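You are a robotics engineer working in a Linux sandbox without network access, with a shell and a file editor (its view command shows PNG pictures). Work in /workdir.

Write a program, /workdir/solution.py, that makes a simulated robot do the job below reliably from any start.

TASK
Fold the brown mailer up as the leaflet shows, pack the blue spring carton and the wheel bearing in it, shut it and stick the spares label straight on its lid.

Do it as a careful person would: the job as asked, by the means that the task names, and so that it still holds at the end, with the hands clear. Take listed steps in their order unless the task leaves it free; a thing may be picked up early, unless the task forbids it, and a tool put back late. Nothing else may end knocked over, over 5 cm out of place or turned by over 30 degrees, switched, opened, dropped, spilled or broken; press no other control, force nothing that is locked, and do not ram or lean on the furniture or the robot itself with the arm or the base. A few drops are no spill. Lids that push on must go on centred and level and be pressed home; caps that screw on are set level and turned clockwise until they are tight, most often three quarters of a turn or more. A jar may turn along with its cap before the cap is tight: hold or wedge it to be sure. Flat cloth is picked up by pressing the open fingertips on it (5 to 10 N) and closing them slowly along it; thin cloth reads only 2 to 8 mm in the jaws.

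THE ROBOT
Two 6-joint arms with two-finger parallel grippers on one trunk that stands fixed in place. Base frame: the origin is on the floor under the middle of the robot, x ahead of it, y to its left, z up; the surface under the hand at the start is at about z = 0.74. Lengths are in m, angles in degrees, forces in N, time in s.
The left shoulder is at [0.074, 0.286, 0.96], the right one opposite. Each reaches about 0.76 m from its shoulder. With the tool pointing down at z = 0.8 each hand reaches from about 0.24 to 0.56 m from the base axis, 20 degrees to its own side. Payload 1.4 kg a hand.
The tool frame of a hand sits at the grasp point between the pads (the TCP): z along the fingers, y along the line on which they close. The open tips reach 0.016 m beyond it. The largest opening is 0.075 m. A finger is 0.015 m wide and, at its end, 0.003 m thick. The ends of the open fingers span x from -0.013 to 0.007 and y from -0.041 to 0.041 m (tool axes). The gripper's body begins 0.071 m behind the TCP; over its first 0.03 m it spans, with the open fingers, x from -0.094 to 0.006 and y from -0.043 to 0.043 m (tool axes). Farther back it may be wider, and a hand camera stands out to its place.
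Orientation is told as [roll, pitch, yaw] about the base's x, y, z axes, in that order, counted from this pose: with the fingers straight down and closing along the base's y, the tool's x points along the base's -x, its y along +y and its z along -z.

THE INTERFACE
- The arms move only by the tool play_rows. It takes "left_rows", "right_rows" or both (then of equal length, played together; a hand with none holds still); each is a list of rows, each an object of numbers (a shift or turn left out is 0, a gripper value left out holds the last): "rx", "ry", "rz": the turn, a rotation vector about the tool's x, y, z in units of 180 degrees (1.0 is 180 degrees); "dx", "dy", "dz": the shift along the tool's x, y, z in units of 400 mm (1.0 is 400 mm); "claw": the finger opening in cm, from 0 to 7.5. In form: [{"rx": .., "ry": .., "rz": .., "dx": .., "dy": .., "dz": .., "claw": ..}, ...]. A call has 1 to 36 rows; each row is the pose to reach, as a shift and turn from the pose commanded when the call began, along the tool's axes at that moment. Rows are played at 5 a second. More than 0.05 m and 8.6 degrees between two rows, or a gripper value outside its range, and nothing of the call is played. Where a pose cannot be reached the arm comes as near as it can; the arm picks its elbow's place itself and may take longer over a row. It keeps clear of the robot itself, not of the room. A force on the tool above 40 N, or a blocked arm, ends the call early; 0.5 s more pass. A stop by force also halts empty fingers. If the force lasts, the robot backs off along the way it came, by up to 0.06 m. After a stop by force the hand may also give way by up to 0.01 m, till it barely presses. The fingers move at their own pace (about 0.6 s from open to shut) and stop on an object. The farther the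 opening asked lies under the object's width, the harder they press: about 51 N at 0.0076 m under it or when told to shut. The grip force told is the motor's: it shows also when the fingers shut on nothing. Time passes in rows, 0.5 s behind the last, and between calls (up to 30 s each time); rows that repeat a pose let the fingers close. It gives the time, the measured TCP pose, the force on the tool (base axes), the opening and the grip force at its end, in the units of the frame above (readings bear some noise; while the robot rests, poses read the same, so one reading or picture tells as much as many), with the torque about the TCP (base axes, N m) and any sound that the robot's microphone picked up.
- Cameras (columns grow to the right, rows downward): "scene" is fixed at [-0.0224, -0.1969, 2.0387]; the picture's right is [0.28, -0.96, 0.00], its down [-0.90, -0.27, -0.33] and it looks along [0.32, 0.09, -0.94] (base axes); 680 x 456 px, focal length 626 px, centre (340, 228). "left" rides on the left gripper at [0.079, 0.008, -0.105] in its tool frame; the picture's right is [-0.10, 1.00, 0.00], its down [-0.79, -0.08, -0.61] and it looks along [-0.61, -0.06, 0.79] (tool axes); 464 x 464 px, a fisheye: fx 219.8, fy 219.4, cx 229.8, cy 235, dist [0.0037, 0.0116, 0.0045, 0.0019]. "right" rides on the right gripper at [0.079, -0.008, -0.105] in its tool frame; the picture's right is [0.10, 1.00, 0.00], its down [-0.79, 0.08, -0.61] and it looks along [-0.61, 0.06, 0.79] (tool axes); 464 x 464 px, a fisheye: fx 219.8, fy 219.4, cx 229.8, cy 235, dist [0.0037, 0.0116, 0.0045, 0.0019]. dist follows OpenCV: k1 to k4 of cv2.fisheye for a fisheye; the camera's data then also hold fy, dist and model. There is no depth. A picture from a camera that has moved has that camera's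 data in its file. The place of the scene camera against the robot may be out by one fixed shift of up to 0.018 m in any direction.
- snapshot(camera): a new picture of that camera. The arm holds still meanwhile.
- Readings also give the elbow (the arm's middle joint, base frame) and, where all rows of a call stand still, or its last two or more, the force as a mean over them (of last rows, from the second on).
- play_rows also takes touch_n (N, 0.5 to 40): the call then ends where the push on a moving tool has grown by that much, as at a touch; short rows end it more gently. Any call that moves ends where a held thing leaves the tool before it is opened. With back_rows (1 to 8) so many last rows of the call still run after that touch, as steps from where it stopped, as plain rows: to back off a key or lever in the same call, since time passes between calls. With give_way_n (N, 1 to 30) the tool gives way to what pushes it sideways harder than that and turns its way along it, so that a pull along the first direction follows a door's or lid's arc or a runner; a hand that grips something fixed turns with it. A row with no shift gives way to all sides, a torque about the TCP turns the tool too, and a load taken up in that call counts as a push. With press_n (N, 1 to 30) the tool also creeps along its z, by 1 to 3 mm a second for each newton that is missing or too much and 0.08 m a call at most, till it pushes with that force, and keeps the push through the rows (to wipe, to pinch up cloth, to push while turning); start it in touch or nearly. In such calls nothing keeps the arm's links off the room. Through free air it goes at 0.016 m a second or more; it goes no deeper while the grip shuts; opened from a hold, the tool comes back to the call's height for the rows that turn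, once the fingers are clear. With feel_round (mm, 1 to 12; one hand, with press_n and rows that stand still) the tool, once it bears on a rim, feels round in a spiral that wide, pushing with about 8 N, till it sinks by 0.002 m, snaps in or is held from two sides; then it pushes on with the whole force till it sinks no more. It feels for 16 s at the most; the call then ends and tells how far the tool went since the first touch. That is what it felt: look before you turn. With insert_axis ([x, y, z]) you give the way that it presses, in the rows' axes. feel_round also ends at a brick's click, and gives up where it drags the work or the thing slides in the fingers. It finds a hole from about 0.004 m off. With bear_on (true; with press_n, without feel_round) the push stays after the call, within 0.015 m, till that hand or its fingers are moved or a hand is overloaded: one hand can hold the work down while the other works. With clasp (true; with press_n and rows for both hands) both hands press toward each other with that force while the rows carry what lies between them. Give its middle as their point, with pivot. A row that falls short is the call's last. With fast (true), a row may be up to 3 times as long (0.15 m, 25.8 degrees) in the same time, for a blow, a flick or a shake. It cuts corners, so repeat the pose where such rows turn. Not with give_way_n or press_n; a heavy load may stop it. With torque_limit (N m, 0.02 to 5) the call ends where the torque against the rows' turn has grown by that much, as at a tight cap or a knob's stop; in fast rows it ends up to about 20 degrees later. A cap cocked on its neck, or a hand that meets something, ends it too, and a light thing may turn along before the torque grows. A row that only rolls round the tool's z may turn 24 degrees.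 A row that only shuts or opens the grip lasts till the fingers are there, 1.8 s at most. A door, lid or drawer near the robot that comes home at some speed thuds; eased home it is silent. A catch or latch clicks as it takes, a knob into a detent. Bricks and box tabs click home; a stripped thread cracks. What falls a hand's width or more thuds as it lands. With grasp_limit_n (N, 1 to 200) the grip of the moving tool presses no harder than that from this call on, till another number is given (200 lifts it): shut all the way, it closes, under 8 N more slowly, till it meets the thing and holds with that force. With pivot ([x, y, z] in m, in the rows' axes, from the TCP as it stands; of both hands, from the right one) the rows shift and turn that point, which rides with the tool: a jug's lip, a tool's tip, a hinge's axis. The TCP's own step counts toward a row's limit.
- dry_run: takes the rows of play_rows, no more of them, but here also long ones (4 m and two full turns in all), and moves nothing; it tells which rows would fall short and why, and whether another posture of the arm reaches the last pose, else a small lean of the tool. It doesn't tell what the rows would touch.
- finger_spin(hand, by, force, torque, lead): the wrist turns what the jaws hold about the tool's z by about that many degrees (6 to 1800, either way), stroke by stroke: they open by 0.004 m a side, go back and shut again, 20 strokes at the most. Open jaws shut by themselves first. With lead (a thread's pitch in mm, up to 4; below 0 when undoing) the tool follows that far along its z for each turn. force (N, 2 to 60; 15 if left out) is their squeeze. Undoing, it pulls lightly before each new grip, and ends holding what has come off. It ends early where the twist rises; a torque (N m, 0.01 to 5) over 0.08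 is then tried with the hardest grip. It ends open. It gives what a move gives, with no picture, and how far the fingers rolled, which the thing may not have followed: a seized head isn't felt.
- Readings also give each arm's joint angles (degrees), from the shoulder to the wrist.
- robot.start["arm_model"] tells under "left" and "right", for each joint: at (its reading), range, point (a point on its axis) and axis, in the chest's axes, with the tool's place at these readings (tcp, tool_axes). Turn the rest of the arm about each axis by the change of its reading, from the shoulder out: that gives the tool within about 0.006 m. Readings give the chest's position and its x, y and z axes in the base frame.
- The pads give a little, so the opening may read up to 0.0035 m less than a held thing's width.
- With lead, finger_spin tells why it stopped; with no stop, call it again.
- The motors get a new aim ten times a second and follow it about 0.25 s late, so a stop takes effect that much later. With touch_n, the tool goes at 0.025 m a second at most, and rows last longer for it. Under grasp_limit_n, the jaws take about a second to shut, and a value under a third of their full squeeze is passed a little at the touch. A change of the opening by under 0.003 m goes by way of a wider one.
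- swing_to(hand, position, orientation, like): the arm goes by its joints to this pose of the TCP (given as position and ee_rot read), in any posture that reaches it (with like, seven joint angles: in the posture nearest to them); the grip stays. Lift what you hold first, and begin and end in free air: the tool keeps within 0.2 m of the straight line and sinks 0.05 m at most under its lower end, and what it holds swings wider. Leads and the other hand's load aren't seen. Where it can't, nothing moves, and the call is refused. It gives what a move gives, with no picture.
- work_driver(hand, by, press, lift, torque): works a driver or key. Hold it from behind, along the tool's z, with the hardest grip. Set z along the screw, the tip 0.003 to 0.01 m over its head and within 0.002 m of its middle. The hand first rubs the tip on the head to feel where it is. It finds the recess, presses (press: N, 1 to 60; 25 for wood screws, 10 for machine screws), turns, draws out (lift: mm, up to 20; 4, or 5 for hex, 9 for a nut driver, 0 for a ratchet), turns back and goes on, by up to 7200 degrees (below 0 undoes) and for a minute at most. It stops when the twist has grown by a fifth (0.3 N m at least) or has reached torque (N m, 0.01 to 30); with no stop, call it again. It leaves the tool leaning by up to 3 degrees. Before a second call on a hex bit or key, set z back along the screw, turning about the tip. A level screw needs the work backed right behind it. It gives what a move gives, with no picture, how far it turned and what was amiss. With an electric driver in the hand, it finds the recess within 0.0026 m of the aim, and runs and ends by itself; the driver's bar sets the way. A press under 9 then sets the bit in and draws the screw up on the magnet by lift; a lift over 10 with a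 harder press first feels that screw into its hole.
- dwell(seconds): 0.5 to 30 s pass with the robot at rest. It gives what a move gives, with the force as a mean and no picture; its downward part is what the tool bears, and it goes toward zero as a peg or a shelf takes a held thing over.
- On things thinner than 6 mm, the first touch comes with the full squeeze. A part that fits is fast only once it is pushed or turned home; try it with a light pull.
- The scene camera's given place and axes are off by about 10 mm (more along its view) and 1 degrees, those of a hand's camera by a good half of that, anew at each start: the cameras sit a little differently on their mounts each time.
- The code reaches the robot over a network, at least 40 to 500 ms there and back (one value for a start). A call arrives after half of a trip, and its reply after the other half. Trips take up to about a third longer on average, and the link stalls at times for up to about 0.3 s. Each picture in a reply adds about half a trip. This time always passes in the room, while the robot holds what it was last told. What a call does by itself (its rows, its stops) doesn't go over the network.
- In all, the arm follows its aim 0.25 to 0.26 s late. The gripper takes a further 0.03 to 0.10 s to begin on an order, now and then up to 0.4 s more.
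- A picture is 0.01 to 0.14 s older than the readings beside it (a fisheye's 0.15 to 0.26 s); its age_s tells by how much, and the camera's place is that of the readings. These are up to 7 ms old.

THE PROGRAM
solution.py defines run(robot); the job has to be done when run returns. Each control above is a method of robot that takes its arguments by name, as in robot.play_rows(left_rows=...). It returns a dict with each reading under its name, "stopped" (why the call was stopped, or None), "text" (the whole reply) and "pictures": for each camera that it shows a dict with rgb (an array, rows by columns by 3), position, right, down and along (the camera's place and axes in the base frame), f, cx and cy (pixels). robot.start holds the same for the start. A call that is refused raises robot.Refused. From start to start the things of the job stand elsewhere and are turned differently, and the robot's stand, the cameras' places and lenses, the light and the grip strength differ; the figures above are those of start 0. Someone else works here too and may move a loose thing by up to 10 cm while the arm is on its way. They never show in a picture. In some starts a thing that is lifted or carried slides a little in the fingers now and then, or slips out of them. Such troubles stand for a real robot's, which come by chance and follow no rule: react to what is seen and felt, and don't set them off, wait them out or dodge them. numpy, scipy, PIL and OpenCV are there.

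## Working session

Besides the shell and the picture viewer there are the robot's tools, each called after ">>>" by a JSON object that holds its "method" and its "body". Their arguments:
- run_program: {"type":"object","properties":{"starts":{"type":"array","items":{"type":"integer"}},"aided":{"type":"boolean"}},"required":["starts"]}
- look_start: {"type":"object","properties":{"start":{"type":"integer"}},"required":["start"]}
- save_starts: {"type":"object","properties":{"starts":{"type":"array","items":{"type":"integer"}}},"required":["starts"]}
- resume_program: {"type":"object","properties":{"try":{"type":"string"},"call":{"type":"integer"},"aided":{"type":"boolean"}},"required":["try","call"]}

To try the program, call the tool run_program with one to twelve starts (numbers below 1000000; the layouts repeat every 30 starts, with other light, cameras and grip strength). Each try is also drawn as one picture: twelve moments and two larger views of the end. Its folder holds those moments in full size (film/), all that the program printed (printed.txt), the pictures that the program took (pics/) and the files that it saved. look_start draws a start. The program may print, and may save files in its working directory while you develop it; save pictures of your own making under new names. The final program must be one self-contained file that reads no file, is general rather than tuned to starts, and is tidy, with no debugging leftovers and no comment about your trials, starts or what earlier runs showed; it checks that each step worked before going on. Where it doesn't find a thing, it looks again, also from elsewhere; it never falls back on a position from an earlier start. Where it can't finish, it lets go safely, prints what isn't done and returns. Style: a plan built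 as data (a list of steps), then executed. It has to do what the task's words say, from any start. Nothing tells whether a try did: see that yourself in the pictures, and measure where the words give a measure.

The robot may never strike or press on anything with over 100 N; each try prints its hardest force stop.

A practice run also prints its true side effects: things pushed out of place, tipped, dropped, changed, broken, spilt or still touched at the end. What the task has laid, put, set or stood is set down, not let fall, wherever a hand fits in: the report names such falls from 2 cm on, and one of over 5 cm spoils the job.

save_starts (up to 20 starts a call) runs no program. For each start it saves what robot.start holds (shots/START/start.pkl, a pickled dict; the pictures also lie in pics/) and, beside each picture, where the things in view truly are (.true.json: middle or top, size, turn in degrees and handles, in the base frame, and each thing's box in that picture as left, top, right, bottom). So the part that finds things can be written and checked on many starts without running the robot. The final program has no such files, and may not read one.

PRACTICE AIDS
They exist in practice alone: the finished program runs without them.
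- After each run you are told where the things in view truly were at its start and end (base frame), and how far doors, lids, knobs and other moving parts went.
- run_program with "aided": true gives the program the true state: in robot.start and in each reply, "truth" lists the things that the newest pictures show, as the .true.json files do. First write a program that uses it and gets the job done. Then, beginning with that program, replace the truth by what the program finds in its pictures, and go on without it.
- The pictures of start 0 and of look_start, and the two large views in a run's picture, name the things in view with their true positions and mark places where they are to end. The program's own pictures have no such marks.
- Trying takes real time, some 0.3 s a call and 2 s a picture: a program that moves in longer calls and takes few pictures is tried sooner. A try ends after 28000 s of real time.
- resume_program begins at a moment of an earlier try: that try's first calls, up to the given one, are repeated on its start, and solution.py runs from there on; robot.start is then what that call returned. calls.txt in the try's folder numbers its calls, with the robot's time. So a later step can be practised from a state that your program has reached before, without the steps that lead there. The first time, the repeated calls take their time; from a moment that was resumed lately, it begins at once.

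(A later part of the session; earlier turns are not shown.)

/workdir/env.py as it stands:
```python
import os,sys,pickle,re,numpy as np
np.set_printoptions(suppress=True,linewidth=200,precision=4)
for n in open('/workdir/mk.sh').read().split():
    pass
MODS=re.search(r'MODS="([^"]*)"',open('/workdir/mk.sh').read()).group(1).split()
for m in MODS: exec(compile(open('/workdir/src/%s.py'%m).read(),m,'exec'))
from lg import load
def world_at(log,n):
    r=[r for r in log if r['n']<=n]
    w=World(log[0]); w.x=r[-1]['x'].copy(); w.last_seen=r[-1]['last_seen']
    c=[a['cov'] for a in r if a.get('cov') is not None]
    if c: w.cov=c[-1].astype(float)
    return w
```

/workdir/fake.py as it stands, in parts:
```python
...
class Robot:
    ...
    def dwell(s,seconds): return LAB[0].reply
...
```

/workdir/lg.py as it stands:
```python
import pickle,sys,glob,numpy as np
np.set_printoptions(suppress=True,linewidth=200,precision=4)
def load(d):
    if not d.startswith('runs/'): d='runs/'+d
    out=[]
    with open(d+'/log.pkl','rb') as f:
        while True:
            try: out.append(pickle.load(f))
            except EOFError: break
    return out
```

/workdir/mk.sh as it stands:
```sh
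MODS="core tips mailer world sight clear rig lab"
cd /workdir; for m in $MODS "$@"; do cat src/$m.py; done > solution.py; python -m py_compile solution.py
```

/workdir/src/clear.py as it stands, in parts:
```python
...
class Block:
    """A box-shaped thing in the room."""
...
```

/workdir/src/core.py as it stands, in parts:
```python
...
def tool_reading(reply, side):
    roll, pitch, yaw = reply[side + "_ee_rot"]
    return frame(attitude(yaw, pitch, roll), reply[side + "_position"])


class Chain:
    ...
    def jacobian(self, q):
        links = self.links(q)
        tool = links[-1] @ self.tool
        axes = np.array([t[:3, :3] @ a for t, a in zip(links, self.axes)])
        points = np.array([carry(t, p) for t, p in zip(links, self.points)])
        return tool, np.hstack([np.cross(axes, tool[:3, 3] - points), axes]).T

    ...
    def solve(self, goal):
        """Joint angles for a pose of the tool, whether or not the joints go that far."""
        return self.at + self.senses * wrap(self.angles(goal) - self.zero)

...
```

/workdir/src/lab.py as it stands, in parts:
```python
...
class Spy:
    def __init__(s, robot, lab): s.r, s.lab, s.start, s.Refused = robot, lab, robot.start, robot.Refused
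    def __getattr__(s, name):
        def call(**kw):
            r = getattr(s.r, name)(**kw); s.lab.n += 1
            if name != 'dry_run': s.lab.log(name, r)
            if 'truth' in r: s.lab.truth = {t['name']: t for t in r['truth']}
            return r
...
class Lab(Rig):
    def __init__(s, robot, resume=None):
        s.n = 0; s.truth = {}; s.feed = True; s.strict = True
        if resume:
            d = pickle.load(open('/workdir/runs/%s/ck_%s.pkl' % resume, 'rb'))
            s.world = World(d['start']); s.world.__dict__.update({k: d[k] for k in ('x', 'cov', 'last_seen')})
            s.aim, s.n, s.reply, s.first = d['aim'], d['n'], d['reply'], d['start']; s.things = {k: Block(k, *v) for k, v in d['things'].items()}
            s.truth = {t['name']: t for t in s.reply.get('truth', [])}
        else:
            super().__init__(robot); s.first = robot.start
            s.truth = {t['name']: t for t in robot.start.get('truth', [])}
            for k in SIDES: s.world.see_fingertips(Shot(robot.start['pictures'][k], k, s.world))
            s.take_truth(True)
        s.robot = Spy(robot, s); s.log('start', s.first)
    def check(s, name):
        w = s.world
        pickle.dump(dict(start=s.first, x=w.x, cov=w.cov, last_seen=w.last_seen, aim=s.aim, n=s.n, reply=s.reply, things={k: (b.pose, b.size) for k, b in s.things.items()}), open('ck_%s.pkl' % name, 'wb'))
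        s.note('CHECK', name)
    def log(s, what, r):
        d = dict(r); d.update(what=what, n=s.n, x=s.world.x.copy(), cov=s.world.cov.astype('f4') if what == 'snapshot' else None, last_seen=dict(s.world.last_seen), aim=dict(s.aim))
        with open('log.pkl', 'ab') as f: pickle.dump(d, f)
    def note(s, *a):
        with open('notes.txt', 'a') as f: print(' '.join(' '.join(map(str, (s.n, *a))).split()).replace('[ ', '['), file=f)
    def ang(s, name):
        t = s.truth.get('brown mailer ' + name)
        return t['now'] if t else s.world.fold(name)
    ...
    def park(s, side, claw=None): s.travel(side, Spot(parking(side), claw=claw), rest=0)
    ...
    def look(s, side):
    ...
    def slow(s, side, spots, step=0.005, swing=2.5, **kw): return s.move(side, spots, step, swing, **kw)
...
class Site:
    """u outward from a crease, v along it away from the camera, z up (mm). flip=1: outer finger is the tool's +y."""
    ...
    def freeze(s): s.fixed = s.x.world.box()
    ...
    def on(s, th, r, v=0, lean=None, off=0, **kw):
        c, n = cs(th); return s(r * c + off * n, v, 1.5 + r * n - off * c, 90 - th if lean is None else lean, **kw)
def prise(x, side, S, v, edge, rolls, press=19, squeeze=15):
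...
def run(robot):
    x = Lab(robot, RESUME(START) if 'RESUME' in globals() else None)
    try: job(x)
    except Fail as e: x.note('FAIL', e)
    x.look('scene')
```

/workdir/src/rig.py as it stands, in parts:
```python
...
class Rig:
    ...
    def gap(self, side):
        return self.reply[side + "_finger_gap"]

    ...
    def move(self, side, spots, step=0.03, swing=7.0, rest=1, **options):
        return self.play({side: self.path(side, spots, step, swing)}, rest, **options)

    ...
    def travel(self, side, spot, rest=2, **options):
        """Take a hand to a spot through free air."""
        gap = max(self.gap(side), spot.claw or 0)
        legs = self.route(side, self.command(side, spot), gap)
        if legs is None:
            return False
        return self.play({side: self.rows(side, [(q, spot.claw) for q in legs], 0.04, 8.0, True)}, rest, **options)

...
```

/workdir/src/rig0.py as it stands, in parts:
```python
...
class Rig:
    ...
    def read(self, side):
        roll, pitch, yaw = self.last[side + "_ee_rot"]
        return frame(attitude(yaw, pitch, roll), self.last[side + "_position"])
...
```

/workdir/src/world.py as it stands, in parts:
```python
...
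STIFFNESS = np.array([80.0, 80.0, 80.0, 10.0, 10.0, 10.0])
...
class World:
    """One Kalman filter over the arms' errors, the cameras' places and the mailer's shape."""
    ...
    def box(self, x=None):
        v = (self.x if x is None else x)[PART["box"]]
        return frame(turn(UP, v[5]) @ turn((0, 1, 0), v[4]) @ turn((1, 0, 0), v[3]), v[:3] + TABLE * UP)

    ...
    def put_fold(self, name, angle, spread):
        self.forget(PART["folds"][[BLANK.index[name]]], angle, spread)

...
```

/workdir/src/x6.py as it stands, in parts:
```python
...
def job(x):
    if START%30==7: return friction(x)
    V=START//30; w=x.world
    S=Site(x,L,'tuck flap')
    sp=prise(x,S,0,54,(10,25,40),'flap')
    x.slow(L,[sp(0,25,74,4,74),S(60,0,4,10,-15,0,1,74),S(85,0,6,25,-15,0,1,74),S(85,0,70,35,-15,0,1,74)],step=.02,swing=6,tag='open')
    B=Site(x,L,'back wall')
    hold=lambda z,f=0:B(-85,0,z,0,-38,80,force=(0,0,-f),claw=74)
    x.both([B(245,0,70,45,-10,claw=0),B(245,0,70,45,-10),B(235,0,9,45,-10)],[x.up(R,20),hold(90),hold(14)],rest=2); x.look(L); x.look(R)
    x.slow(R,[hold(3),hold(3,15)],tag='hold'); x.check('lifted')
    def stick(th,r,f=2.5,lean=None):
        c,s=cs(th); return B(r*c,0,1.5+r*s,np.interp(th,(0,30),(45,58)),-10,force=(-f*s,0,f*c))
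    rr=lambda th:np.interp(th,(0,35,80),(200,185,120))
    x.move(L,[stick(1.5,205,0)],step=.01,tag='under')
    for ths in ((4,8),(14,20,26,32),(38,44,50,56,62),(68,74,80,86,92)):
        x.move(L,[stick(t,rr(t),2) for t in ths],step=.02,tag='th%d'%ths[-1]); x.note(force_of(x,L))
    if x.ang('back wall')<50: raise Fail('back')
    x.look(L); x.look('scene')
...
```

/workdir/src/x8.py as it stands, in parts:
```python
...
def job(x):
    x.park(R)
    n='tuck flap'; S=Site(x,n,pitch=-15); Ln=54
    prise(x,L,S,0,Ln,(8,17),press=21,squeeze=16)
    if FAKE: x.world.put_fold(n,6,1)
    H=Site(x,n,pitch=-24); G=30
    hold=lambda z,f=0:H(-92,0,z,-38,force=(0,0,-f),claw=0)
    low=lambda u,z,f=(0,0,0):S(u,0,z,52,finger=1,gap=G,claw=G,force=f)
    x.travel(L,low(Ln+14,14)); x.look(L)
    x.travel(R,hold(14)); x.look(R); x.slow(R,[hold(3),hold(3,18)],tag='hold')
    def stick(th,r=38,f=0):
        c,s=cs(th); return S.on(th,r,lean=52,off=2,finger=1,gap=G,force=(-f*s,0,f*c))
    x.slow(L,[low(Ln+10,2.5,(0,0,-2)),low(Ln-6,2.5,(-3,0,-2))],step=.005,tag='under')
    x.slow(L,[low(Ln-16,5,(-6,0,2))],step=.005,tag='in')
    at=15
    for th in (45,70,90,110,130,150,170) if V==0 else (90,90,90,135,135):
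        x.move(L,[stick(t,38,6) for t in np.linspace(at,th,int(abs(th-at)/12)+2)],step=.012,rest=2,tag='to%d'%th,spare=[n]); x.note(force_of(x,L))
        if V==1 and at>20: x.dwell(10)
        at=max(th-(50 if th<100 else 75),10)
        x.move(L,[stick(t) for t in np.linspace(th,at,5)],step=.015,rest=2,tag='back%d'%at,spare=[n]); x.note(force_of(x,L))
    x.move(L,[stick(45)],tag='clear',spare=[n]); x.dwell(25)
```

```bash
cd /workdir && python - <<'E'
s=open('src/x8.py').read()
s=s.replace("H=Site(x,n,pitch=-24)","H=Site(x,n,pitch=-8)").replace("H(-92,0,z,-38,","H(-95,0,z,-25,").replace("hold(3,18)","hold(3,15)")
s+="\nRESUME=lambda start:None\n"
open('src/x8.py','w').write(s)
E
sh mk.sh x8; python fake.py 5 | grep -v '\['; cat runs/015_start5/calls.txt | head -14
```

```text
 sim s ~ 74 calls 28
1 3.0 s play_rows
2 6.2 s play_rows
3 6.5 s snapshot
4 10.7 s play_rows
5 12.6 s play_rows
6 14.4 s play_rows
7 16.2 s play_rows
8 18.7 s play_rows
9 23.7 s play_rows
10 24.1 s snapshot
11 30.6 s play_rows
12 31.0 s snapshot
13 39.9 s play_rows
14 40.3 s snapshot
```

>>> {"method": "run_program", "body": {"starts": [5,35], "aided": true}}

```text
start 5: the program ran to its end; ended at 79 s after 29 calls; force stops 1, the hardest at 40 N; side effects: sp box lid is still touched; sp box flap is still touched; picture: runs/016_start5/film.png
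truly, at the start (base frame, m): brown mailer middle [0.385, 0.005, 0.741], turned 9.0 degrees; blue spring carton middle [0.534, 0.252, 0.749], turned 119.0 degrees; brown mailer inside top [0.384, 0.008, 0.743], turned 9.0 degrees; wheel bearing middle [0.501, 0.423, 0.748], turned -44.0 degrees; spares label middle [0.414, -0.232, 0.815], turned -107.0 degrees; brown mailer left front ear middle [0.285, -0.097, 0.741], turned to -0.0 degrees (shut 90.0, open 0.0); brown mailer left outer wall middle [0.263, -0.015, 0.741], turned to -0.0 degrees (shut 90.0, open 0.0); brown mailer left wall top middle [0.231, -0.02, 0.741], turned to -0.0 degrees (shut 90.0, open 0.0); brown mailer left inner wall middle [0.199, -0.025, 0.741], turned to -0.0 degrees (shut 90.0, open 0.0); brown mailer front wall middle [0.398, -0.08, 0.741], turned to 0.0 degrees (shut 90.0, open 0.0); brown mailer left back ear middle [0.258, 0.07, 0.741], turned to 0.0 degrees (shut 90.0, open 0.0); label feeder middle [0.45, -0.243, 0.777], turned -107.0 degrees; brown mailer back wall middle [0.371, 0.09, 0.741], turned to -0.0 degrees (shut 90.0, open 0.0); brown mailer tuck flap middle [0.345, 0.253, 0.741], turned to -0.0 degrees (shut 90.0, open 0.0); brown mailer right front ear middle [0.511, -0.061, 0.741], turned to -0.0 degrees (shut 90.0, open 0.0); brown mailer left lid wing middle [0.255, 0.157, 0.741], turned to 0.0 degrees (shut 90.0, open 0.0)
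truly, at the end (base frame, m): brown mailer middle [0.382, 0.003, 0.741], turned 9.0 degrees; blue spring carton middle [0.534, 0.252, 0.749], turned 119.0 degrees; brown mailer inside top [0.382, 0.007, 0.743], turned 9.0 degrees; wheel bearing middle [0.501, 0.423, 0.748], turned -44.0 degrees; spares label middle [0.414, -0.232, 0.815], turned -107.0 degrees; brown mailer tuck flap middle [0.345, 0.245, 0.781], turned to 12.4 degrees (shut 90.0, open 0.0); brown mailer back wall middle [0.369, 0.088, 0.742], turned to 1.3 degrees (shut 90.0, open 0.0); brown mailer lid middle [0.357, 0.17, 0.756], turned to 12.6 degrees (shut 90.0, open 0.0); brown mailer right lid wing middle [0.459, 0.186, 0.756], turned to 0.2 degrees (shut 90.0, open 0.0); brown mailer left lid wing middle [0.254, 0.155, 0.756], turned to 0.1 degrees (shut 90.0, open 0.0); brown mailer right back ear middle [0.483, 0.104, 0.742], turned to 0.2 degrees (shut 90.0, open 0.0); brown mailer left back ear middle [0.256, 0.069, 0.742], turned to 0.2 degrees (shut 90.0, open 0.0); brown mailer right outer wall middle [0.504, 0.022, 0.742], turned to 0.0 degrees (shut 90.0, open 0.0); brown mailer left outer wall middle [0.261, -0.016, 0.742], turned to 0.0 degrees (shut 90.0, open 0.0); brown mailer right wall top middle [0.536, 0.027, 0.742], turned to -0.0 degrees (shut 90.0, open 0.0); brown mailer left wall top middle [0.228, -0.021, 0.742], turned to -0.0 degrees (shut 90.0, open 0.0)
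truly, parts that move: brown mailer left front ear turns from 90 (shut) to 0 (open) degrees: -0 at the start, -0 to -0 on the way, -0 at the end; brown mailer left outer wall turns from 90 (shut) to 0 (open) degrees: -0 at the start, -0 to -0 on the way, 0 at the end; brown mailer left wall top turns from 90 (shut) to 0 (open) degrees: -0 at the start, -0 to -0 on the way, -0 at the end; brown mailer left inner wall turns from 90 (shut) to 0 (open) degrees: -0 at the start, -0 to -0 on the way, -0 at the end; brown mailer front wall turns from 90 (shut) to 0 (open) degrees: 0 at the start, 0 to 0 on the way, 0 at the end; brown mailer left back ear turns from 90 (shut) to 0 (open) degrees: 0 at the start, 0 to 0.2 on the way, 0.2 at the end; brown mailer back wall turns from 90 (shut) to 0 (open) degrees: -0 at the start, -0.1 to 1.3 on the way, 1.3 at the end; brown mailer tuck flap turns from 90 (shut) to 0 (open) degrees: -0 at the start, -0 to 23.4 on the way, 12.4 at the end

start 35: the program ran to its end; ended at 39 s after 15 calls; force stops 1, the hardest at 40 N; side effects: none; picture: runs/016_start35/film.png
truly, at the start (base frame, m): brown mailer middle [0.385, 0.005, 0.741], turned 9.0 degrees; blue spring carton middle [0.534, 0.252, 0.749], turned 119.0 degrees; brown mailer inside top [0.384, 0.008, 0.743], turned 9.0 degrees; wheel bearing middle [0.501, 0.423, 0.748], turned -44.0 degrees; spares label middle [0.414, -0.232, 0.815], turned -107.0 degrees; brown mailer left outer wall middle [0.263, -0.015, 0.741], turned to -0.0 degrees (shut 90.0, open 0.0); brown mailer left front ear middle [0.285, -0.097, 0.741], turned to -0.0 degrees (shut 90.0, open 0.0); brown mailer left wall top middle [0.231, -0.02, 0.741], turned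 to -0.0 degrees (shut 90.0, open 0.0); brown mailer left inner wall middle [0.199, -0.025, 0.741], turned to -0.0 degrees (shut 90.0, open 0.0); brown mailer front wall middle [0.398, -0.08, 0.741], turned to 0.0 degrees (shut 90.0, open 0.0); brown mailer left back ear middle [0.258, 0.07, 0.741], turned to 0.0 degrees (shut 90.0, open 0.0); brown mailer left lid wing middle [0.255, 0.157, 0.741], turned to 0.0 degrees (shut 90.0, open 0.0); brown mailer lid middle [0.357, 0.173, 0.741], turned to -0.0 degrees (shut 90.0, open 0.0); brown mailer tuck flap middle [0.345, 0.253, 0.741], turned to -0.0 degrees (shut 90.0, open 0.0); brown mailer back wall middle [0.371, 0.09, 0.741], turned to -0.0 degrees (shut 90.0, open 0.0); brown mailer right lid wing middle [0.46, 0.19, 0.741], turned to 0.0 degrees (shut 90.0, open 0.0)
truly, at the end (base frame, m): brown mailer middle [0.384, 0.01, 0.742], turned 9.0 degrees; blue spring carton middle [0.534, 0.252, 0.749], turned 119.0 degrees; brown mailer inside top [0.383, 0.014, 0.743], turned 9.0 degrees; wheel bearing middle [0.501, 0.423, 0.748], turned -44.0 degrees; spares label middle [0.414, -0.232, 0.815], turned -107.0 degrees; brown mailer tuck flap middle [0.343, 0.258, 0.744], turned to 5.4 degrees (shut 90.0, open 0.0); brown mailer back wall middle [0.37, 0.095, 0.742], turned to -0.0 degrees (shut 90.0, open 0.0); brown mailer lid middle [0.356, 0.178, 0.741], turned to 0.0 degrees (shut 90.0, open 0.0); brown mailer right lid wing middle [0.458, 0.196, 0.742], turned to 0.1 degrees (shut 90.0, open 0.0); brown mailer right back ear middle [0.483, 0.113, 0.742], turned to 0.1 degrees (shut 90.0, open 0.0); brown mailer left lid wing middle [0.253, 0.162, 0.742], turned to 0.2 degrees (shut 90.0, open 0.0);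 brown mailer left back ear middle [0.257, 0.075, 0.742], turned to 0.1 degrees (shut 90.0, open 0.0); brown mailer right outer wall middle [0.505, 0.03, 0.742], turned to 0.0 degrees (shut 90.0, open 0.0); brown mailer left outer wall middle [0.262, -0.01, 0.742], turned to 0.0 degrees (shut 90.0, open 0.0); brown mailer right wall top middle [0.538, 0.036, 0.742], turned to 0.0 degrees (shut 90.0, open 0.0); brown mailer left wall top middle [0.23, -0.015, 0.742], turned to -0.0 degrees (shut 90.0, open 0.0)
truly, parts that move: brown mailer left outer wall turns from 90 (shut) to 0 (open) degrees: -0 at the start, -0 to -0 on the way, 0 at the end; brown mailer left front ear turns from 90 (shut) to 0 (open) degrees: -0 at the start, -0 to -0 on the way, -0 at the end; brown mailer left wall top turns from 90 (shut) to 0 (open) degrees: -0 at the start, -0 to -0 on the way, -0 at the end; brown mailer left inner wall turns from 90 (shut) to 0 (open) degrees: -0 at the start, -0 to -0 on the way, -0 at the end; brown mailer front wall turns from 90 (shut) to 0 (open) degrees: 0 at the start, 0 to 0 on the way, 0 at the end; brown mailer left back ear turns from 90 (shut) to 0 (open) degrees: 0 at the start, 0 to 0.1 on the way, 0.1 at the end; brown mailer left lid wing turns from 90 (shut) to 0 (open) degrees: 0 at the start, 0 to 0.2 on the way, 0.2 at the end; brown mailer lid turns from 90 (shut) to 0 (open) degrees: -0 at the start, -0.1 to 0.1 on the way, 0 at the end
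```

```bash
cd /workdir; cat runs/016_start5/notes.txt; echo; cat runs/016_start35/notes.txt | tail -8
```

```text
3 look l 120 161 [3 3 -1]
4 down L[-5 252 -1]g75/0F[1 -2 21] box 385 5 9
5 shut L[-4 248 -1]g66/13F[0 -1 20] box 384 8 9
6 roll8 L[-4 245 5]g65/12F[0 0 20] tf=13
7 roll17 L[-3 245 10]g57/7F[3 0 15] tf=23
8 open L[-13 236 60]g74/0F[0 0 -1] tf=6
10 look l 119 189 [0 -7 3]
12 look r 109 181 [7 -19 -7]
13 hold R[0 122 -1]g0/38F[2 1 14] box 383 13 10
14 under L[-2 263 17]g31/0F[1 2 -1]
15 in L[-5 245 25]g31/1F[2 3 -3] l=4 tf=13
16 to45 L[-4 238 49]g31/1F[0 4 -2] l=11 tf=18
16 [1.1 -6. -0.7]
17 back10 L[-4 254 17]g31/0F[-1 0 1] l=1 tf=11
17 [0.7 -0.6 0.3]
18 to70 L[-3 229 54]g31/2F[1 5 -2] l=14 tf=19 box 381 10 9
18 [0.2 -5.2 0.8]
19 back20 L[-3 252 24]g30/0F[-1 -1 0] l=4 tf=12
19 [0.2 0. 0.7]
20 to90 L[-5 216 52]g31/1F[2 4 -2] l=18 tf=16 box 380 8 8
20 [-0.5 -3.5 1.3]
21 back40 L[-1 246 35]g31/0F[-2 -1 0] l=9 tf=12
21 [0.1 0.4 1. ]
22 to110 L[-6 203 45]g31/2F[1 4 -1] l=19 tf=16
22 [-0.6 -3. 0.7]
23 back35 L[-2 249 33]g31/0F[-2 -1 0] l=8 tf=11
23 [-0.1 -0.1 0.7]
24 to130 L[-7 194 37]g31/1F[0 3 0] l=18 tf=16
24 [-0.2 -3. -0.4]
25 back55 L[-2 242 41]g31/0F[-1 -1 0] l=11 tf=12 box 380 6 8
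25 [0.1 0.1 0.9]
26 to150 L[-7 196 18]g31/2F[0 7 1] l=13 tf=18
26 [1. -7. -3.]
27 back75 L[-3 229 46]g31/1F[-2 -1 -1] l=15 tf=13
27 [0.2 0.1 1.2]
28 !! stopped in the force on the tool passed its limit at 40 N (the readings are from
28 to170 L[-6 200 16]g31/0F[0 1 0] l=13 box 382 3 9
28 FAIL short

7 roll17 L[-3 249 9]g50/12F[-1 3 14] tf=22
8 open L[-14 239 57]g74/0F[1 0 -1] tf=5
10 look l 111 182 [0 -7 2]
12 look r 93 171 [5 -16 -7]
13 hold R[-2 125 -1]g0/36F[1 0 13] box 384 9 9
14 !! stopped in the force on the tool passed its limit at 40 N (the readings are from
14 under L[-1 267 16]g30/0F[-1 -1 0]
14 FAIL short
```

View /workdir/runs/016_start5/film.png

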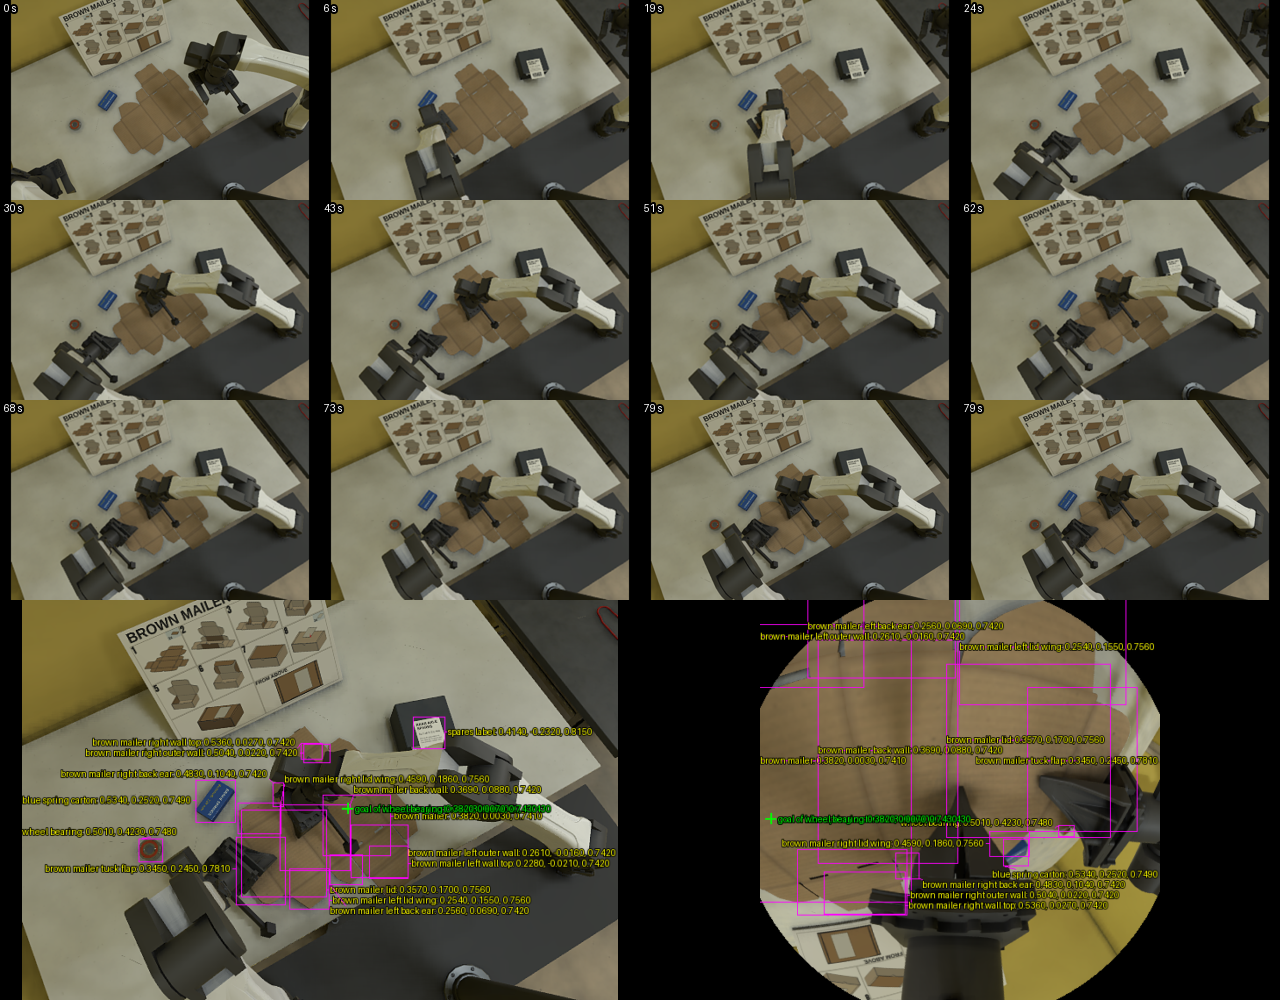

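```bash
cd /workdir
cat > src/x9.py <<'E'
FAKE=False
def job(x):
    x.park(R)
    n='tuck flap'; S=Site(x,n,pitch=-15); Ln=54; G=30
    prise(x,L,S,0,Ln,(8,17),press=21,squeeze=16)
    if V==1: prise(x,L,S,0,Ln,(8,17),press=21,squeeze=16)
    if FAKE: x.world.put_fold(n,6,1)
    low=lambda u,z,f=(0,0,0):S(u,0,z,52,finger=1,gap=G,claw=G,force=f)
    x.travel(L,low(Ln+14,14)); x.look(L)
    H=Site(x,n,pitch=-8); hold=lambda z,f=0:H(-120,0,z,-20,force=(0,0,-f),claw=0)
    if V==0: x.travel(R,hold(14)); x.look(R); x.slow(R,[hold(3),hold(3,11)],tag='hold')
    x.slow(L,[low(Ln+8,4)],step=.004,tag='low'); x.look(L)
    x.slow(L,[low(Ln-8,3.5,(-1,0,0))],step=.004,tag='under')
    x.slow(L,[low(Ln-22,5,(-5,0,0))] if V==0 else [low(Ln-14,4,(-1,0,0))],step=.005,tag='in')
    r=30 if V==0 else 43
    x.move(L,[S.on(34,r,lean=52,claw=0)],rest=4,grasp_limit_n=200,tag='grip',spare=[n])
    if V==0: x.slow(R,[hold(3),hold(40)],step=.02); x.park(R)
    at=38
    for th in (60,90,115,140) if V==0 else (70,90,90,140):
        S.freeze()
        x.move(L,[S.on(t,r,force=(0,0,-4)) for t in np.linspace(at,th,int(abs(th-at)/10)+2)],step=.015,rest=2,tag='to%d'%th,spare=[n,'lid'])
        if V==1 and th==90 and at>45: x.dwell(15)
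        back=max(38,th-35)
        x.move(L,[S.on(t,r,force=(0,0,-1)) for t in np.linspace(th,back,4)],step=.015,rest=1,tag='back%d'%back,spare=[n,'lid'])
        x.move(L,[S.on(back,r+2,claw=36),S.on(back,72,claw=36)],step=.012,rest=2,tag='free',spare=[n,'lid']); S.fixed=None
        if th==140: x.dwell(20); break
        if FAKE: x.world.put_fold(n,th*.5,1)
        at=max(38,x.ang(n)); r=30
        x.move(L,[S.on(at,72,claw=30)],tag='again'); x.look(L)
        x.move(L,[S.on(at,r)],step=.01,rest=1,spare=[n]); x.move(L,[S.on(at,r,claw=0)],rest=4,tag='grip',spare=[n])
E
sh mk.sh x9; python fake.py 5; python fake.py 35
```

```text
 sim s ~ 93 calls 38
 sim s ~ 88 calls 40
```

>>> {"method": "run_program", "body": {"starts": [5,35], "aided": true}}

```text
start 5: the program ran to its end; ended at 128 s after 46 calls; force stops 0; side effects: none; picture: runs/017_start5/film.png
truly, at the start (base frame, m): brown mailer middle [0.385, 0.005, 0.741], turned 9.0 degrees; blue spring carton middle [0.534, 0.252, 0.749], turned 119.0 degrees; brown mailer inside top [0.384, 0.008, 0.743], turned 9.0 degrees; wheel bearing middle [0.501, 0.423, 0.748], turned -44.0 degrees; spares label middle [0.414, -0.232, 0.815], turned -107.0 degrees; brown mailer left front ear middle [0.285, -0.097, 0.741], turned to -0.0 degrees (shut 90.0, open 0.0); brown mailer left outer wall middle [0.263, -0.015, 0.741], turned to -0.0 degrees (shut 90.0, open 0.0); brown mailer left wall top middle [0.231, -0.02, 0.741], turned to -0.0 degrees (shut 90.0, open 0.0); brown mailer left inner wall middle [0.199, -0.025, 0.741], turned to -0.0 degrees (shut 90.0, open 0.0); brown mailer front wall middle [0.398, -0.08, 0.741], turned to 0.0 degrees (shut 90.0, open 0.0); brown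 mailer left back ear middle [0.258, 0.07, 0.741], turned to 0.0 degrees (shut 90.0, open 0.0); label feeder middle [0.45, -0.243, 0.777], turned -107.0 degrees; brown mailer back wall middle [0.371, 0.09, 0.741], turned to -0.0 degrees (shut 90.0, open 0.0); brown mailer tuck flap middle [0.345, 0.253, 0.741], turned to -0.0 degrees (shut 90.0, open 0.0); brown mailer right front ear middle [0.511, -0.061, 0.741], turned to -0.0 degrees (shut 90.0, open 0.0); brown mailer left lid wing middle [0.255, 0.157, 0.741], turned to 0.0 degrees (shut 90.0, open 0.0)
truly, at the end (base frame, m): brown mailer middle [0.386, 0.011, 0.741], turned 9.0 degrees; blue spring carton middle [0.534, 0.252, 0.749], turned 119.0 degrees; brown mailer inside top [0.385, 0.015, 0.743], turned 9.0 degrees; wheel bearing middle [0.501, 0.423, 0.748], turned -44.0 degrees; spares label middle [0.414, -0.232, 0.815], turned -107.0 degrees; brown mailer tuck flap middle [0.35, 0.24, 0.767], turned to 74.1 degrees (shut 90.0, open 0.0); brown mailer lid middle [0.36, 0.18, 0.742], turned to 0.2 degrees (shut 90.0, open 0.0); brown mailer right lid wing middle [0.462, 0.196, 0.742], turned to 0.2 degrees (shut 90.0, open 0.0); brown mailer left lid wing middle [0.257, 0.165, 0.742], turned to 0.1 degrees (shut 90.0, open 0.0); brown mailer back wall middle [0.372, 0.096, 0.742], turned to 0.0 degrees (shut 90.0, open 0.0); brown mailer right back ear middle [0.486, 0.112, 0.742], turned to 0.2 degrees (shut 90.0, open 0.0); brown mailer left back ear middle [0.259, 0.077, 0.742], turned to 0.1 degrees (shut 90.0, open 0.0); brown mailer right outer wall middle [0.507, 0.03, 0.742], turned to 0.1 degrees (shut 90.0, open 0.0); brown mailer left outer wall middle [0.264, -0.008, 0.742], turned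 to 0.0 degrees (shut 90.0, open 0.0); brown mailer right wall top middle [0.54, 0.035, 0.742], turned to 0.0 degrees (shut 90.0, open 0.0); brown mailer left wall top middle [0.231, -0.013, 0.742], turned to -0.0 degrees (shut 90.0, open 0.0)
truly, parts that move: brown mailer left front ear turns from 90 (shut) to 0 (open) degrees: -0 at the start, -0 to -0 on the way, -0 at the end; brown mailer left outer wall turns from 90 (shut) to 0 (open) degrees: -0 at the start, -0 to 0.1 on the way, 0 at the end; brown mailer left wall top turns from 90 (shut) to 0 (open) degrees: -0 at the start, -0 to -0 on the way, -0 at the end; brown mailer left inner wall turns from 90 (shut) to 0 (open) degrees: -0 at the start, -0 to -0 on the way, -0 at the end; brown mailer front wall turns from 90 (shut) to 0 (open) degrees: 0 at the start, 0 to 0 on the way, -0 at the end; brown mailer left back ear turns from 90 (shut) to 0 (open) degrees: 0 at the start, 0 to 0.1 on the way, 0.1 at the end; brown mailer back wall turns from 90 (shut) to 0 (open) degrees: -0 at the start, -0.2 to 0.2 on the way, 0 at the end; brown mailer tuck flap turns from 90 (shut) to 0 (open) degrees: -0 at the start, -0 to 139.8 on the way, 74.1 at the end

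start 35: the program ran to its end; ended at 114 s after 48 calls; force stops 0; side effects: none; picture: runs/017_start35/film.png
truly, at the start (base frame, m): brown mailer middle [0.385, 0.005, 0.741], turned 9.0 degrees; blue spring carton middle [0.534, 0.252, 0.749], turned 119.0 degrees; brown mailer inside top [0.384, 0.008, 0.743], turned 9.0 degrees; wheel bearing middle [0.501, 0.423, 0.748], turned -44.0 degrees; spares label middle [0.414, -0.232, 0.815], turned -107.0 degrees; brown mailer left outer wall middle [0.263, -0.015, 0.741], turned to -0.0 degrees (shut 90.0, open 0.0); brown mailer left front ear middle [0.285, -0.097, 0.741], turned to -0.0 degrees (shut 90.0, open 0.0); brown mailer left wall top middle [0.231, -0.02, 0.741], turned to -0.0 degrees (shut 90.0, open 0.0); brown mailer left inner wall middle [0.199, -0.025, 0.741], turned to -0.0 degrees (shut 90.0, open 0.0); brown mailer front wall middle [0.398, -0.08, 0.741], turned to 0.0 degrees (shut 90.0, open 0.0); brown mailer left back ear middle [0.258, 0.07, 0.741], turned to 0.0 degrees (shut 90.0, open 0.0); brown mailer left lid wing middle [0.255, 0.157, 0.741], turned to 0.0 degrees (shut 90.0, open 0.0); brown mailer lid middle [0.357, 0.173, 0.741], turned to -0.0 degrees (shut 90.0, open 0.0); brown mailer tuck flap middle [0.345, 0.253, 0.741], turned to -0.0 degrees (shut 90.0, open 0.0); brown mailer back wall middle [0.371, 0.09, 0.741], turned to -0.0 degrees (shut 90.0, open 0.0); brown mailer right lid wing middle [0.46, 0.19, 0.741], turned to 0.0 degrees (shut 90.0, open 0.0)
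truly, at the end (base frame, m): brown mailer middle [0.397, -0.028, 0.741], turned 10.0 degrees; blue spring carton middle [0.534, 0.252, 0.749], turned 119.0 degrees; brown mailer inside top [0.397, -0.024, 0.743], turned 10.0 degrees; wheel bearing middle [0.501, 0.423, 0.748], turned -44.0 degrees; spares label middle [0.414, -0.232, 0.815], turned -107.0 degrees; brown mailer tuck flap middle [0.357, 0.201, 0.767], turned to 73.1 degrees (shut 90.0, open 0.0); brown mailer lid middle [0.368, 0.14, 0.742], turned to 0.2 degrees (shut 90.0, open 0.0); brown mailer left lid wing middle [0.266, 0.123, 0.742], turned to 0.2 degrees (shut 90.0, open 0.0); brown mailer right lid wing middle [0.47, 0.159, 0.742], turned to 0.3 degrees (shut 90.0, open 0.0); brown mailer back wall middle [0.382, 0.057, 0.742], turned to 0.0 degrees (shut 90.0, open 0.0); brown mailer left back ear middle [0.27, 0.035, 0.742], turned to 0.1 degrees (shut 90.0, open 0.0); brown mailer right back ear middle [0.496, 0.075, 0.742], turned to 0.3 degrees (shut 90.0, open 0.0); brown mailer left outer wall middle [0.276, -0.049, 0.742], turned to 0.0 degrees (shut 90.0, open 0.0); brown mailer right outer wall middle [0.519, -0.007, 0.742], turned to 0.1 degrees (shut 90.0, open 0.0); brown mailer left wall top middle [0.244, -0.055, 0.742], turned to -0.0 degrees (shut 90.0, open 0.0); brown mailer right wall top middle [0.551, -0.001, 0.742], turned to -0.0 degrees (shut 90.0, open 0.0)
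truly, parts that move: brown mailer left outer wall turns from 90 (shut) to 0 (open) degrees: -0 at the start, -0.1 to 0.1 on the way, 0 at the end; brown mailer left front ear turns from 90 (shut) to 0 (open) degrees: -0 at the start, -0 to -0 on the way, -0 at the end; brown mailer left wall top turns from 90 (shut) to 0 (open) degrees: -0 at the start, -0 to -0 on the way, -0 at the end; brown mailer left inner wall turns from 90 (shut) to 0 (open) degrees: -0 at the start, -0 to -0 on the way, -0 at the end; brown mailer front wall turns from 90 (shut) to 0 (open) degrees: 0 at the start, 0 to 0 on the way, 0 at the end; brown mailer left back ear turns from 90 (shut) to 0 (open) degrees: 0 at the start, 0 to 0.2 on the way, 0.1 at the end; brown mailer left lid wing turns from 90 (shut) to 0 (open) degrees: 0 at the start, 0 to 0.2 on the way, 0.2 at the end; brown mailer lid turns from 90 (shut) to 0 (open) degrees: -0 at the start, -0.1 to 2.3 on the way, 0.2 at the end
```

```bash
cd /workdir; cat runs/017_start5/notes.txt; echo; cat runs/017_start35/notes.txt
```

```text
3 look l 121 161 [3 3 -1]
4 down L[-5 251 -1]g75/0F[1 -3 21] box 385 5 9
5 shut L[-5 247 0]g67/13F[0 0 20] box 384 8 9
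6 roll8 L[-5 244 5]g66/13F[-1 1 20] tf=12
7 roll17 L[-5 246 10]g56/9F[0 3 15] tf=23
8 open L[-14 237 59]g74/0F[0 0 -1] tf=7
10 look l 116 186 [1 -7 3]
12 look r 110 195 [6 -21 -6]
13 hold R[0 96 1]g0/38F[2 0 12] box 383 10 10
14 low L[-1 278 17]g31/0F[0 -1 2]
15 look l 126 173 [0 1 -2]
16 under L[-3 261 16]g31/0F[0 2 0]
17 in L[-7 241 22]g31/0F[-2 -1 1] l=6 tf=10
18 grip L[-5 243 23]g2/50F[0 -2 0] tf=30
21 to60 L[-7 234 23]g2/50F[0 1 0] l=2 tf=58 box 384 19 9
22 back38 L[-7 241 19]g2/50F[0 0 1] tf=36 box 387 19 9
23 free L[-8 275 42]g36/0F[0 -1 -2] l=0 tf=28
24 again L[-1 282 45]g30/0F[-2 0 1]
25 look l 166 192 [2 0 -1]
27 grip L[0 250 23]g2/50F[0 0 1] tf=38
28 to90 L[-2 226 34]g2/51F[-1 1 5] tf=88 box 390 16 9
29 back55 L[-2 244 29]g2/50F[0 0 1] tf=55
30 free L[-6 268 59]g36/0F[0 -1 -1] tf=45
31 again L[0 277 52]g30/0F[-1 -1 1]
32 look l 136 165 [0 0 0]
34 grip L[0 246 24]g2/50F[0 0 1]
35 to115 L[0 211 29]g2/50F[-2 2 5] tf=115 box 388 17 9
36 back80 L[1 229 32]g2/50F[0 0 3] tf=81
37 free L[-3 237 71]g36/0F[0 -1 -1] tf=60
38 again L[0 261 65]g30/0F[0 0 0]
39 look l 127 154 [1 2 0]
41 grip L[1 240 29]g2/50F[0 0 1]
42 to140 L[0 200 22]g2/50F[-1 2 5] tf=140
43 back105 L[2 217 32]g2/50F[0 0 3] tf=106 box 385 17 9
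44 free L[4 215 68]g36/0F[0 1 -1] tf=74 box 386 11 9
45 dwell

3 look l 111 160 [2 2 -1]
4 down L[-3 251 -1]g75/0F[-1 -2 21] box 385 5 9
5 shut L[-3 246 -1]g67/13F[0 -1 21] box 384 8 9
6 roll8 L[-3 244 5]g66/12F[0 1 18] tf=13
7 roll17 L[-3 243 10]g61/8F[-1 3 18] tf=24
8 open L[-14 234 59]g74/0F[1 1 -1] tf=6
10 look l 95 161 [0 0 0]
11 down L[-4 252 -1]g74/0F[1 -4 19]
12 shut L[-4 248 -1]g65/12F[0 -1 19] box 383 11 9
13 roll8 L[-3 250 5]g52/9F[2 -1 16] tf=18
14 roll17 L[-4 247 9]g50/13F[2 3 16] tf=28
15 open L[-13 236 59]g74/0F[-1 1 -1] tf=9
17 look l 147 186 [2 -3 1]
18 low L[-2 278 17]g30/0F[1 0 0]
19 look l 143 175 [0 0 0]
20 under L[-5 265 16]g30/0F[0 1 0] box 384 6 9
21 in L[-5 264 16]g30/0F[-1 2 1] box 386 -4 9
22 grip L[-5 267 28]g2/50F[0 1 0] l=2 tf=27 box 391 -13 9
23 to70 L[-5 247 42]g2/50F[-1 1 4] l=-0 tf=63 box 395 -22 9
24 back38 L[-4 264 29]g2/50F[-1 0 2] tf=37 box 396 -18 10
25 free L[-4 286 45]g36/0F[-1 -1 -1] tf=30
26 again L[-1 282 46]g30/0F[1 1 0]
27 look l 140 181 [0 0 -1]
29 grip L[-1 251 23]g2/50F[-1 0 1] tf=37 box 397 -21 10
30 to90 L[-1 226 33]g2/50F[-2 1 3] tf=89 box 398 -24 10
31 back55 L[-1 245 28]g2/50F[0 0 1] tf=56
32 free L[-4 270 59]g36/0F[0 -1 -1] tf=45
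33 again L[-3 275 53]g30/0F[-1 0 0]
34 look l 142 188 [0 -1 0]
36 grip L[-1 245 24]g2/50F[-1 0 1]
37 to90 L[-2 225 32]g2/50F[-1 1 3] tf=90
38 back55 L[-1 243 28]g2/50F[-1 0 -2] tf=55
39 free L[-5 266 59]g36/0F[0 -1 -2] tf=48
40 again L[-4 272 56]g30/0F[-2 -1 0]
41 look l 146 189 [0 0 0]
43 grip L[-2 244 26]g2/50F[-1 0 1]
44 to140 L[-3 200 22]g2/50F[-2 3 5] tf=139 box 400 -24 11
45 back105 L[0 217 32]g2/50F[0 -1 1] tf=106 box 396 -22 10
46 free L[-2 214 70]g36/0F[0 0 -2] tf=73 box 397 -28 10
47 dwell
```

```bash
cd /workdir
python - <<'E'
from env import *
for run in ('017_start5','017_start35'):
  log=load(run)
  for r in log:
    if r['what']=='play_rows' and r['left_finger_gap']<0.004:
        w=world_at(log,r['n']); ch=w.chains[L]; q=ch.solve(tool_reading(r,L))
        nx=[a for a in log if a['n']>r['n']][0]
        T,J=ch.jacobian(q); tau=np.radians(nx['aim'][L]-q)*STIFFNESS
        W=np.linalg.solve(J.T,tau); B=w.box()[:3,:3]
        tf=[t['now'] for t in r['truth'] if 'tuck' in t['name']]
        print(r['n'],tf,'read F',(B.T@r['left_contact_force']).round(1),'T',(B.T@r['left_wrist_torque']).round(2),'| spring F',(B.T@W[:3]).round(1),(B.T@W[3:]).round(2))
E
```

```text
18 [30.2] read F [-0.3 -2.2  0. ] T [-0.23 -0.04 -0.13] | spring F [1.5 2.5 0.8] [ 0.25  0.36 -0.38]
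19 [30.4] read F [-0.7 -0.8  0.8] T [-0.25 -0.08 -0.1 ] | spring F [1.8 2.7 0.8] [ 0.23  0.43 -0.52]
20 [30.5] read F [-0.9 -0.4  0.1] T [-0.24 -0.02 -0.1 ] | spring F [1.3 1.9 0.8] [ 0.31  0.31 -0.33]
21 [57.8] read F [-0.6  0.2  0.7] T [-0.22 -0.14 -0.02] | spring F [-0.6  0.2  0.7] [ 0.38  0.06 -0.  ]
22 [36.1] read F [-0.4 -0.2  0.7] T [-0.02 -0.02 -0.06] | spring F [ 0.4  2.6 -1.6] [-0.38  0.12 -0.28]
27 [38.3] read F [0.4 0.1 0. ] T [-0.02 -0.06  0.06] | spring F [ 1.7 -1.4 -4.4] [-0.43  0.11 -0.06]
28 [88.4] read F [ 0.4 -0.8  4.2] T [-0.14  0.25 -0.06] | spring F [ 0.7 -3.3 -5.5] [0.82 0.21 0.14]
29 [55.0] read F [ 0.1 -0.2  0.9] T [-0.07 -0.07  0.05] | spring F [ 0.5 -1.4 -3.9] [-0.04 -0.01  0.06]
34 [45.0] read F [0.3 0.7 1.3] T [-0.01 -0.02  0.02] | spring F [-0.3 -0.6 -0.8] [ 0.   -0.09  0.12]
35 [115.0] read F [-3.   1.9  6.2] T [-0.07 -0.04  0.01] | spring F [-0.2 -0.3 -4.4] [ 0.1  -0.03 -0.01]
36 [80.8] read F [-0.5 -0.3  3.1] T [ 0.01 -0.06  0.04] | spring F [-4.1  2.7 -2. ] [-0.67 -1.12  0.07]
41 [60.1] read F [-0.3 -0.7  0.7] T [-0.01 -0.01  0.01] | spring F [-1.   0.1 -1.5] [-0.17 -0.3   0.16]
42 [139.8] read F [-0.6  0.8  4.8] T [ 0.01  0.02 -0.02] | spring F [ 1.1 -2.7 -5.9] [0.88 0.15 0.42]
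43 [106.5] read F [0.  0.2 3.1] T [-0.01 -0.07  0.02] | spring F [-1.4  3.4 -1.4] [-0.83 -0.41 -0.27]
22 [26.9] read F [-0.2  1.5  0.9] T [-0.19 -0.01  0.  ] | spring F [-0.  -1.5  1. ] [0.55 0.02 0.1 ]
23 [62.7] read F [-0.2  0.6  4.7] T [-0.28 -0.11 -0.01] | spring F [ 0.3 -1.7 -3.2] [0.57 0.13 0.05]
24 [36.6] read F [-1.1 -0.4  1.5] T [-0.05 -0.03 -0.04] | spring F [ 4.1  1.8 -5.1] [-0.71  0.65 -0.79]
29 [36.7] read F [-0.5  0.8  1. ] T [-0.03 -0.06  0.  ] | spring F [ 2.4  0.3 -4.7] [-0.61  0.23 -0.35]
30 [89.1] read F [-1.   0.2  2.1] T [-0.16 -0.06  0.01] | spring F [ 1.6 -1.  -5.1] [0.3  0.37 0.07]
31 [55.6] read F [-0.5 -0.4  0.6] T [-0.08 -0.08  0.04] | spring F [ 3.5  1.7 -6.1] [-0.8   0.5  -0.43]
36 [44.9] read F [-1.  -0.3  0.1] T [-0.02 -0.03 -0.05] | spring F [ 2.1  1.2 -2.9] [-0.45  0.3  -0.32]
37 [89.7] read F [-0.3  1.7  2.8] T [-0.13 -0.19  0.  ] | spring F [ 3.3 -2.7 -4.5] [0.66 0.84 0.09]
38 [55.4] read F [-0.6 -0.4 -2. ] T [-0.03 -0.09  0.01] | spring F [ 4.7  0.6 -6.5] [-0.7   0.74 -0.55]
43 [47.6] read F [-1.1  1.2  0.7] T [-0.01 -0.04 -0.04] | spring F [ 2.7  0.3 -4.2] [-0.5   0.33 -0.3 ]
44 [139.0] read F [-2.4  3.1  6.2] T [-0.03 -0.   -0.04] | spring F [  7.6 -11.8  -7.5] [3.11 1.03 1.82]
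45 [105.9] read F [-0.4 -0.5  0.8] T [ 0.   -0.13 -0.03] | spring F [ 1.8 -0.7 -2.2] [0.15 0.38 0.1 ]
```

```bash
cd /workdir && python - <<'E'
s=open('src/lab.py').read()
s=s.replace("""            r = getattr(s.r, name)(**kw); s.lab.n += 1
""","""            s.lab.save(); r = getattr(s.r, name)(**kw); s.lab.n += 1
""")
old=s[s.index("        if resume:\n"):s.index("        else:\n            super().__init__(robot)")]
new="""        if resume:
            run, n = resume; d = '/workdir/runs/%s/' % run; f = open(d + 'states.pkl', 'rb'); s.first = pickle.load(open(d + 'log.pkl', 'rb'))
            while True:
                d = pickle.load(f)
                if d['n'] == n: break
            s.world = World(s.first); s.world.__dict__.update({k: d[k] for k in ('x', 'cov', 'last_seen')})
            s.aim, s.n, s.reply = d['aim'], d['n'], d['reply']; s.things = {k: Block(k, *v) for k, v in d['things'].items()}
            s.truth = {t['name']: t for t in s.reply.get('truth', [])}
"""
s=s.replace(old,new)
old=s[s.index("    def check(s, name):"):s.index("    def log(s, what, r):")]
new="""    def save(s):
        w = s.world
        with open('states.pkl', 'ab') as f: pickle.dump(dict(x=w.x, cov=w.cov, last_seen=w.last_seen, aim=s.aim, n=s.n, reply={k: v for k, v in s.reply.items() if k != 'pictures'}, things={k: (b.pose, b.size) for k, b in s.things.items()}), f)
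"""
s=s.replace(old,new)
s=s.replace("d = dict(r); d.update(what=what, n=s.n, x=s.world.x.copy(), cov=s.world.cov.astype('f4') if what == 'snapshot' else None, last_seen=dict(s.world.last_seen), aim=dict(s.aim))","d = dict(r); d.update(what=what, n=s.n)")
s=s.replace("    x.look('scene')","    x.look('scene'); x.save()")
open('src/lab.py','w').write(s)
E
python - <<'E'
from env import *
log=load('017_start5'); nx=[a for a in log if a['n']==43][0]; r=[a for a in log if a['n']==42][0]; w=world_at(log,43)
pickle.dump(dict(x=w.x,cov=w.cov,last_seen=w.last_seen,aim=nx['aim'],n=42,reply=r,things={}),open('runs/017_start5/states.pkl','wb'))
E
cat > src/x10.py <<'E'
FAKE=False
RESUME=lambda s:('017_start5',42)
def job(x):
    n='tuck flap'; S=Site(x,n,pitch=-15); r=30; sp=dict(spare=[n,'lid'])
    for th,t in ((140,30),(140,60),(40,0),(140,0),(150,0)):
        if x.gap(L)>.01:
            at=max(38,x.ang(n))
            x.move(L,[S.on(at,72,claw=30)]); x.look(L); x.move(L,[S.on(at,r)],step=.01,rest=1,**sp); x.move(L,[S.on(at,r,claw=0)],rest=4,tag='grip',**sp); S.freeze()
            x.move(L,[S.on(a,r,force=(0,0,-4)) for a in np.linspace(at,th,int(abs(th-at)/10)+2)],step=.015,rest=2,tag='to%d'%th,**sp)
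        S.freeze()
        while t>0: x.dwell(min(t,30)); t-=30
        back=85 if th>90 else 60
        x.move(L,[S.on(a,r,force=(0,0,-1)) for a in np.linspace(th,back,5)],step=.015,rest=1,tag='back%d'%back,**sp)
        x.move(L,[S.on(back,r+2,claw=40),S.on(back,72,claw=40)],step=.012,rest=2,tag='free',**sp); S.fixed=None; x.note('rest',x.ang(n))
    x.dwell(20); x.note('rest',x.ang(n))
E
sh mk.sh x10; sed -n 40,44p runs/017_start5/calls.txt
```

```text
40 94.1 s play_rows
41 96.1 s play_rows
42 101.3 s play_rows
43 103.8 s play_rows
44 106.0 s play_rows
```

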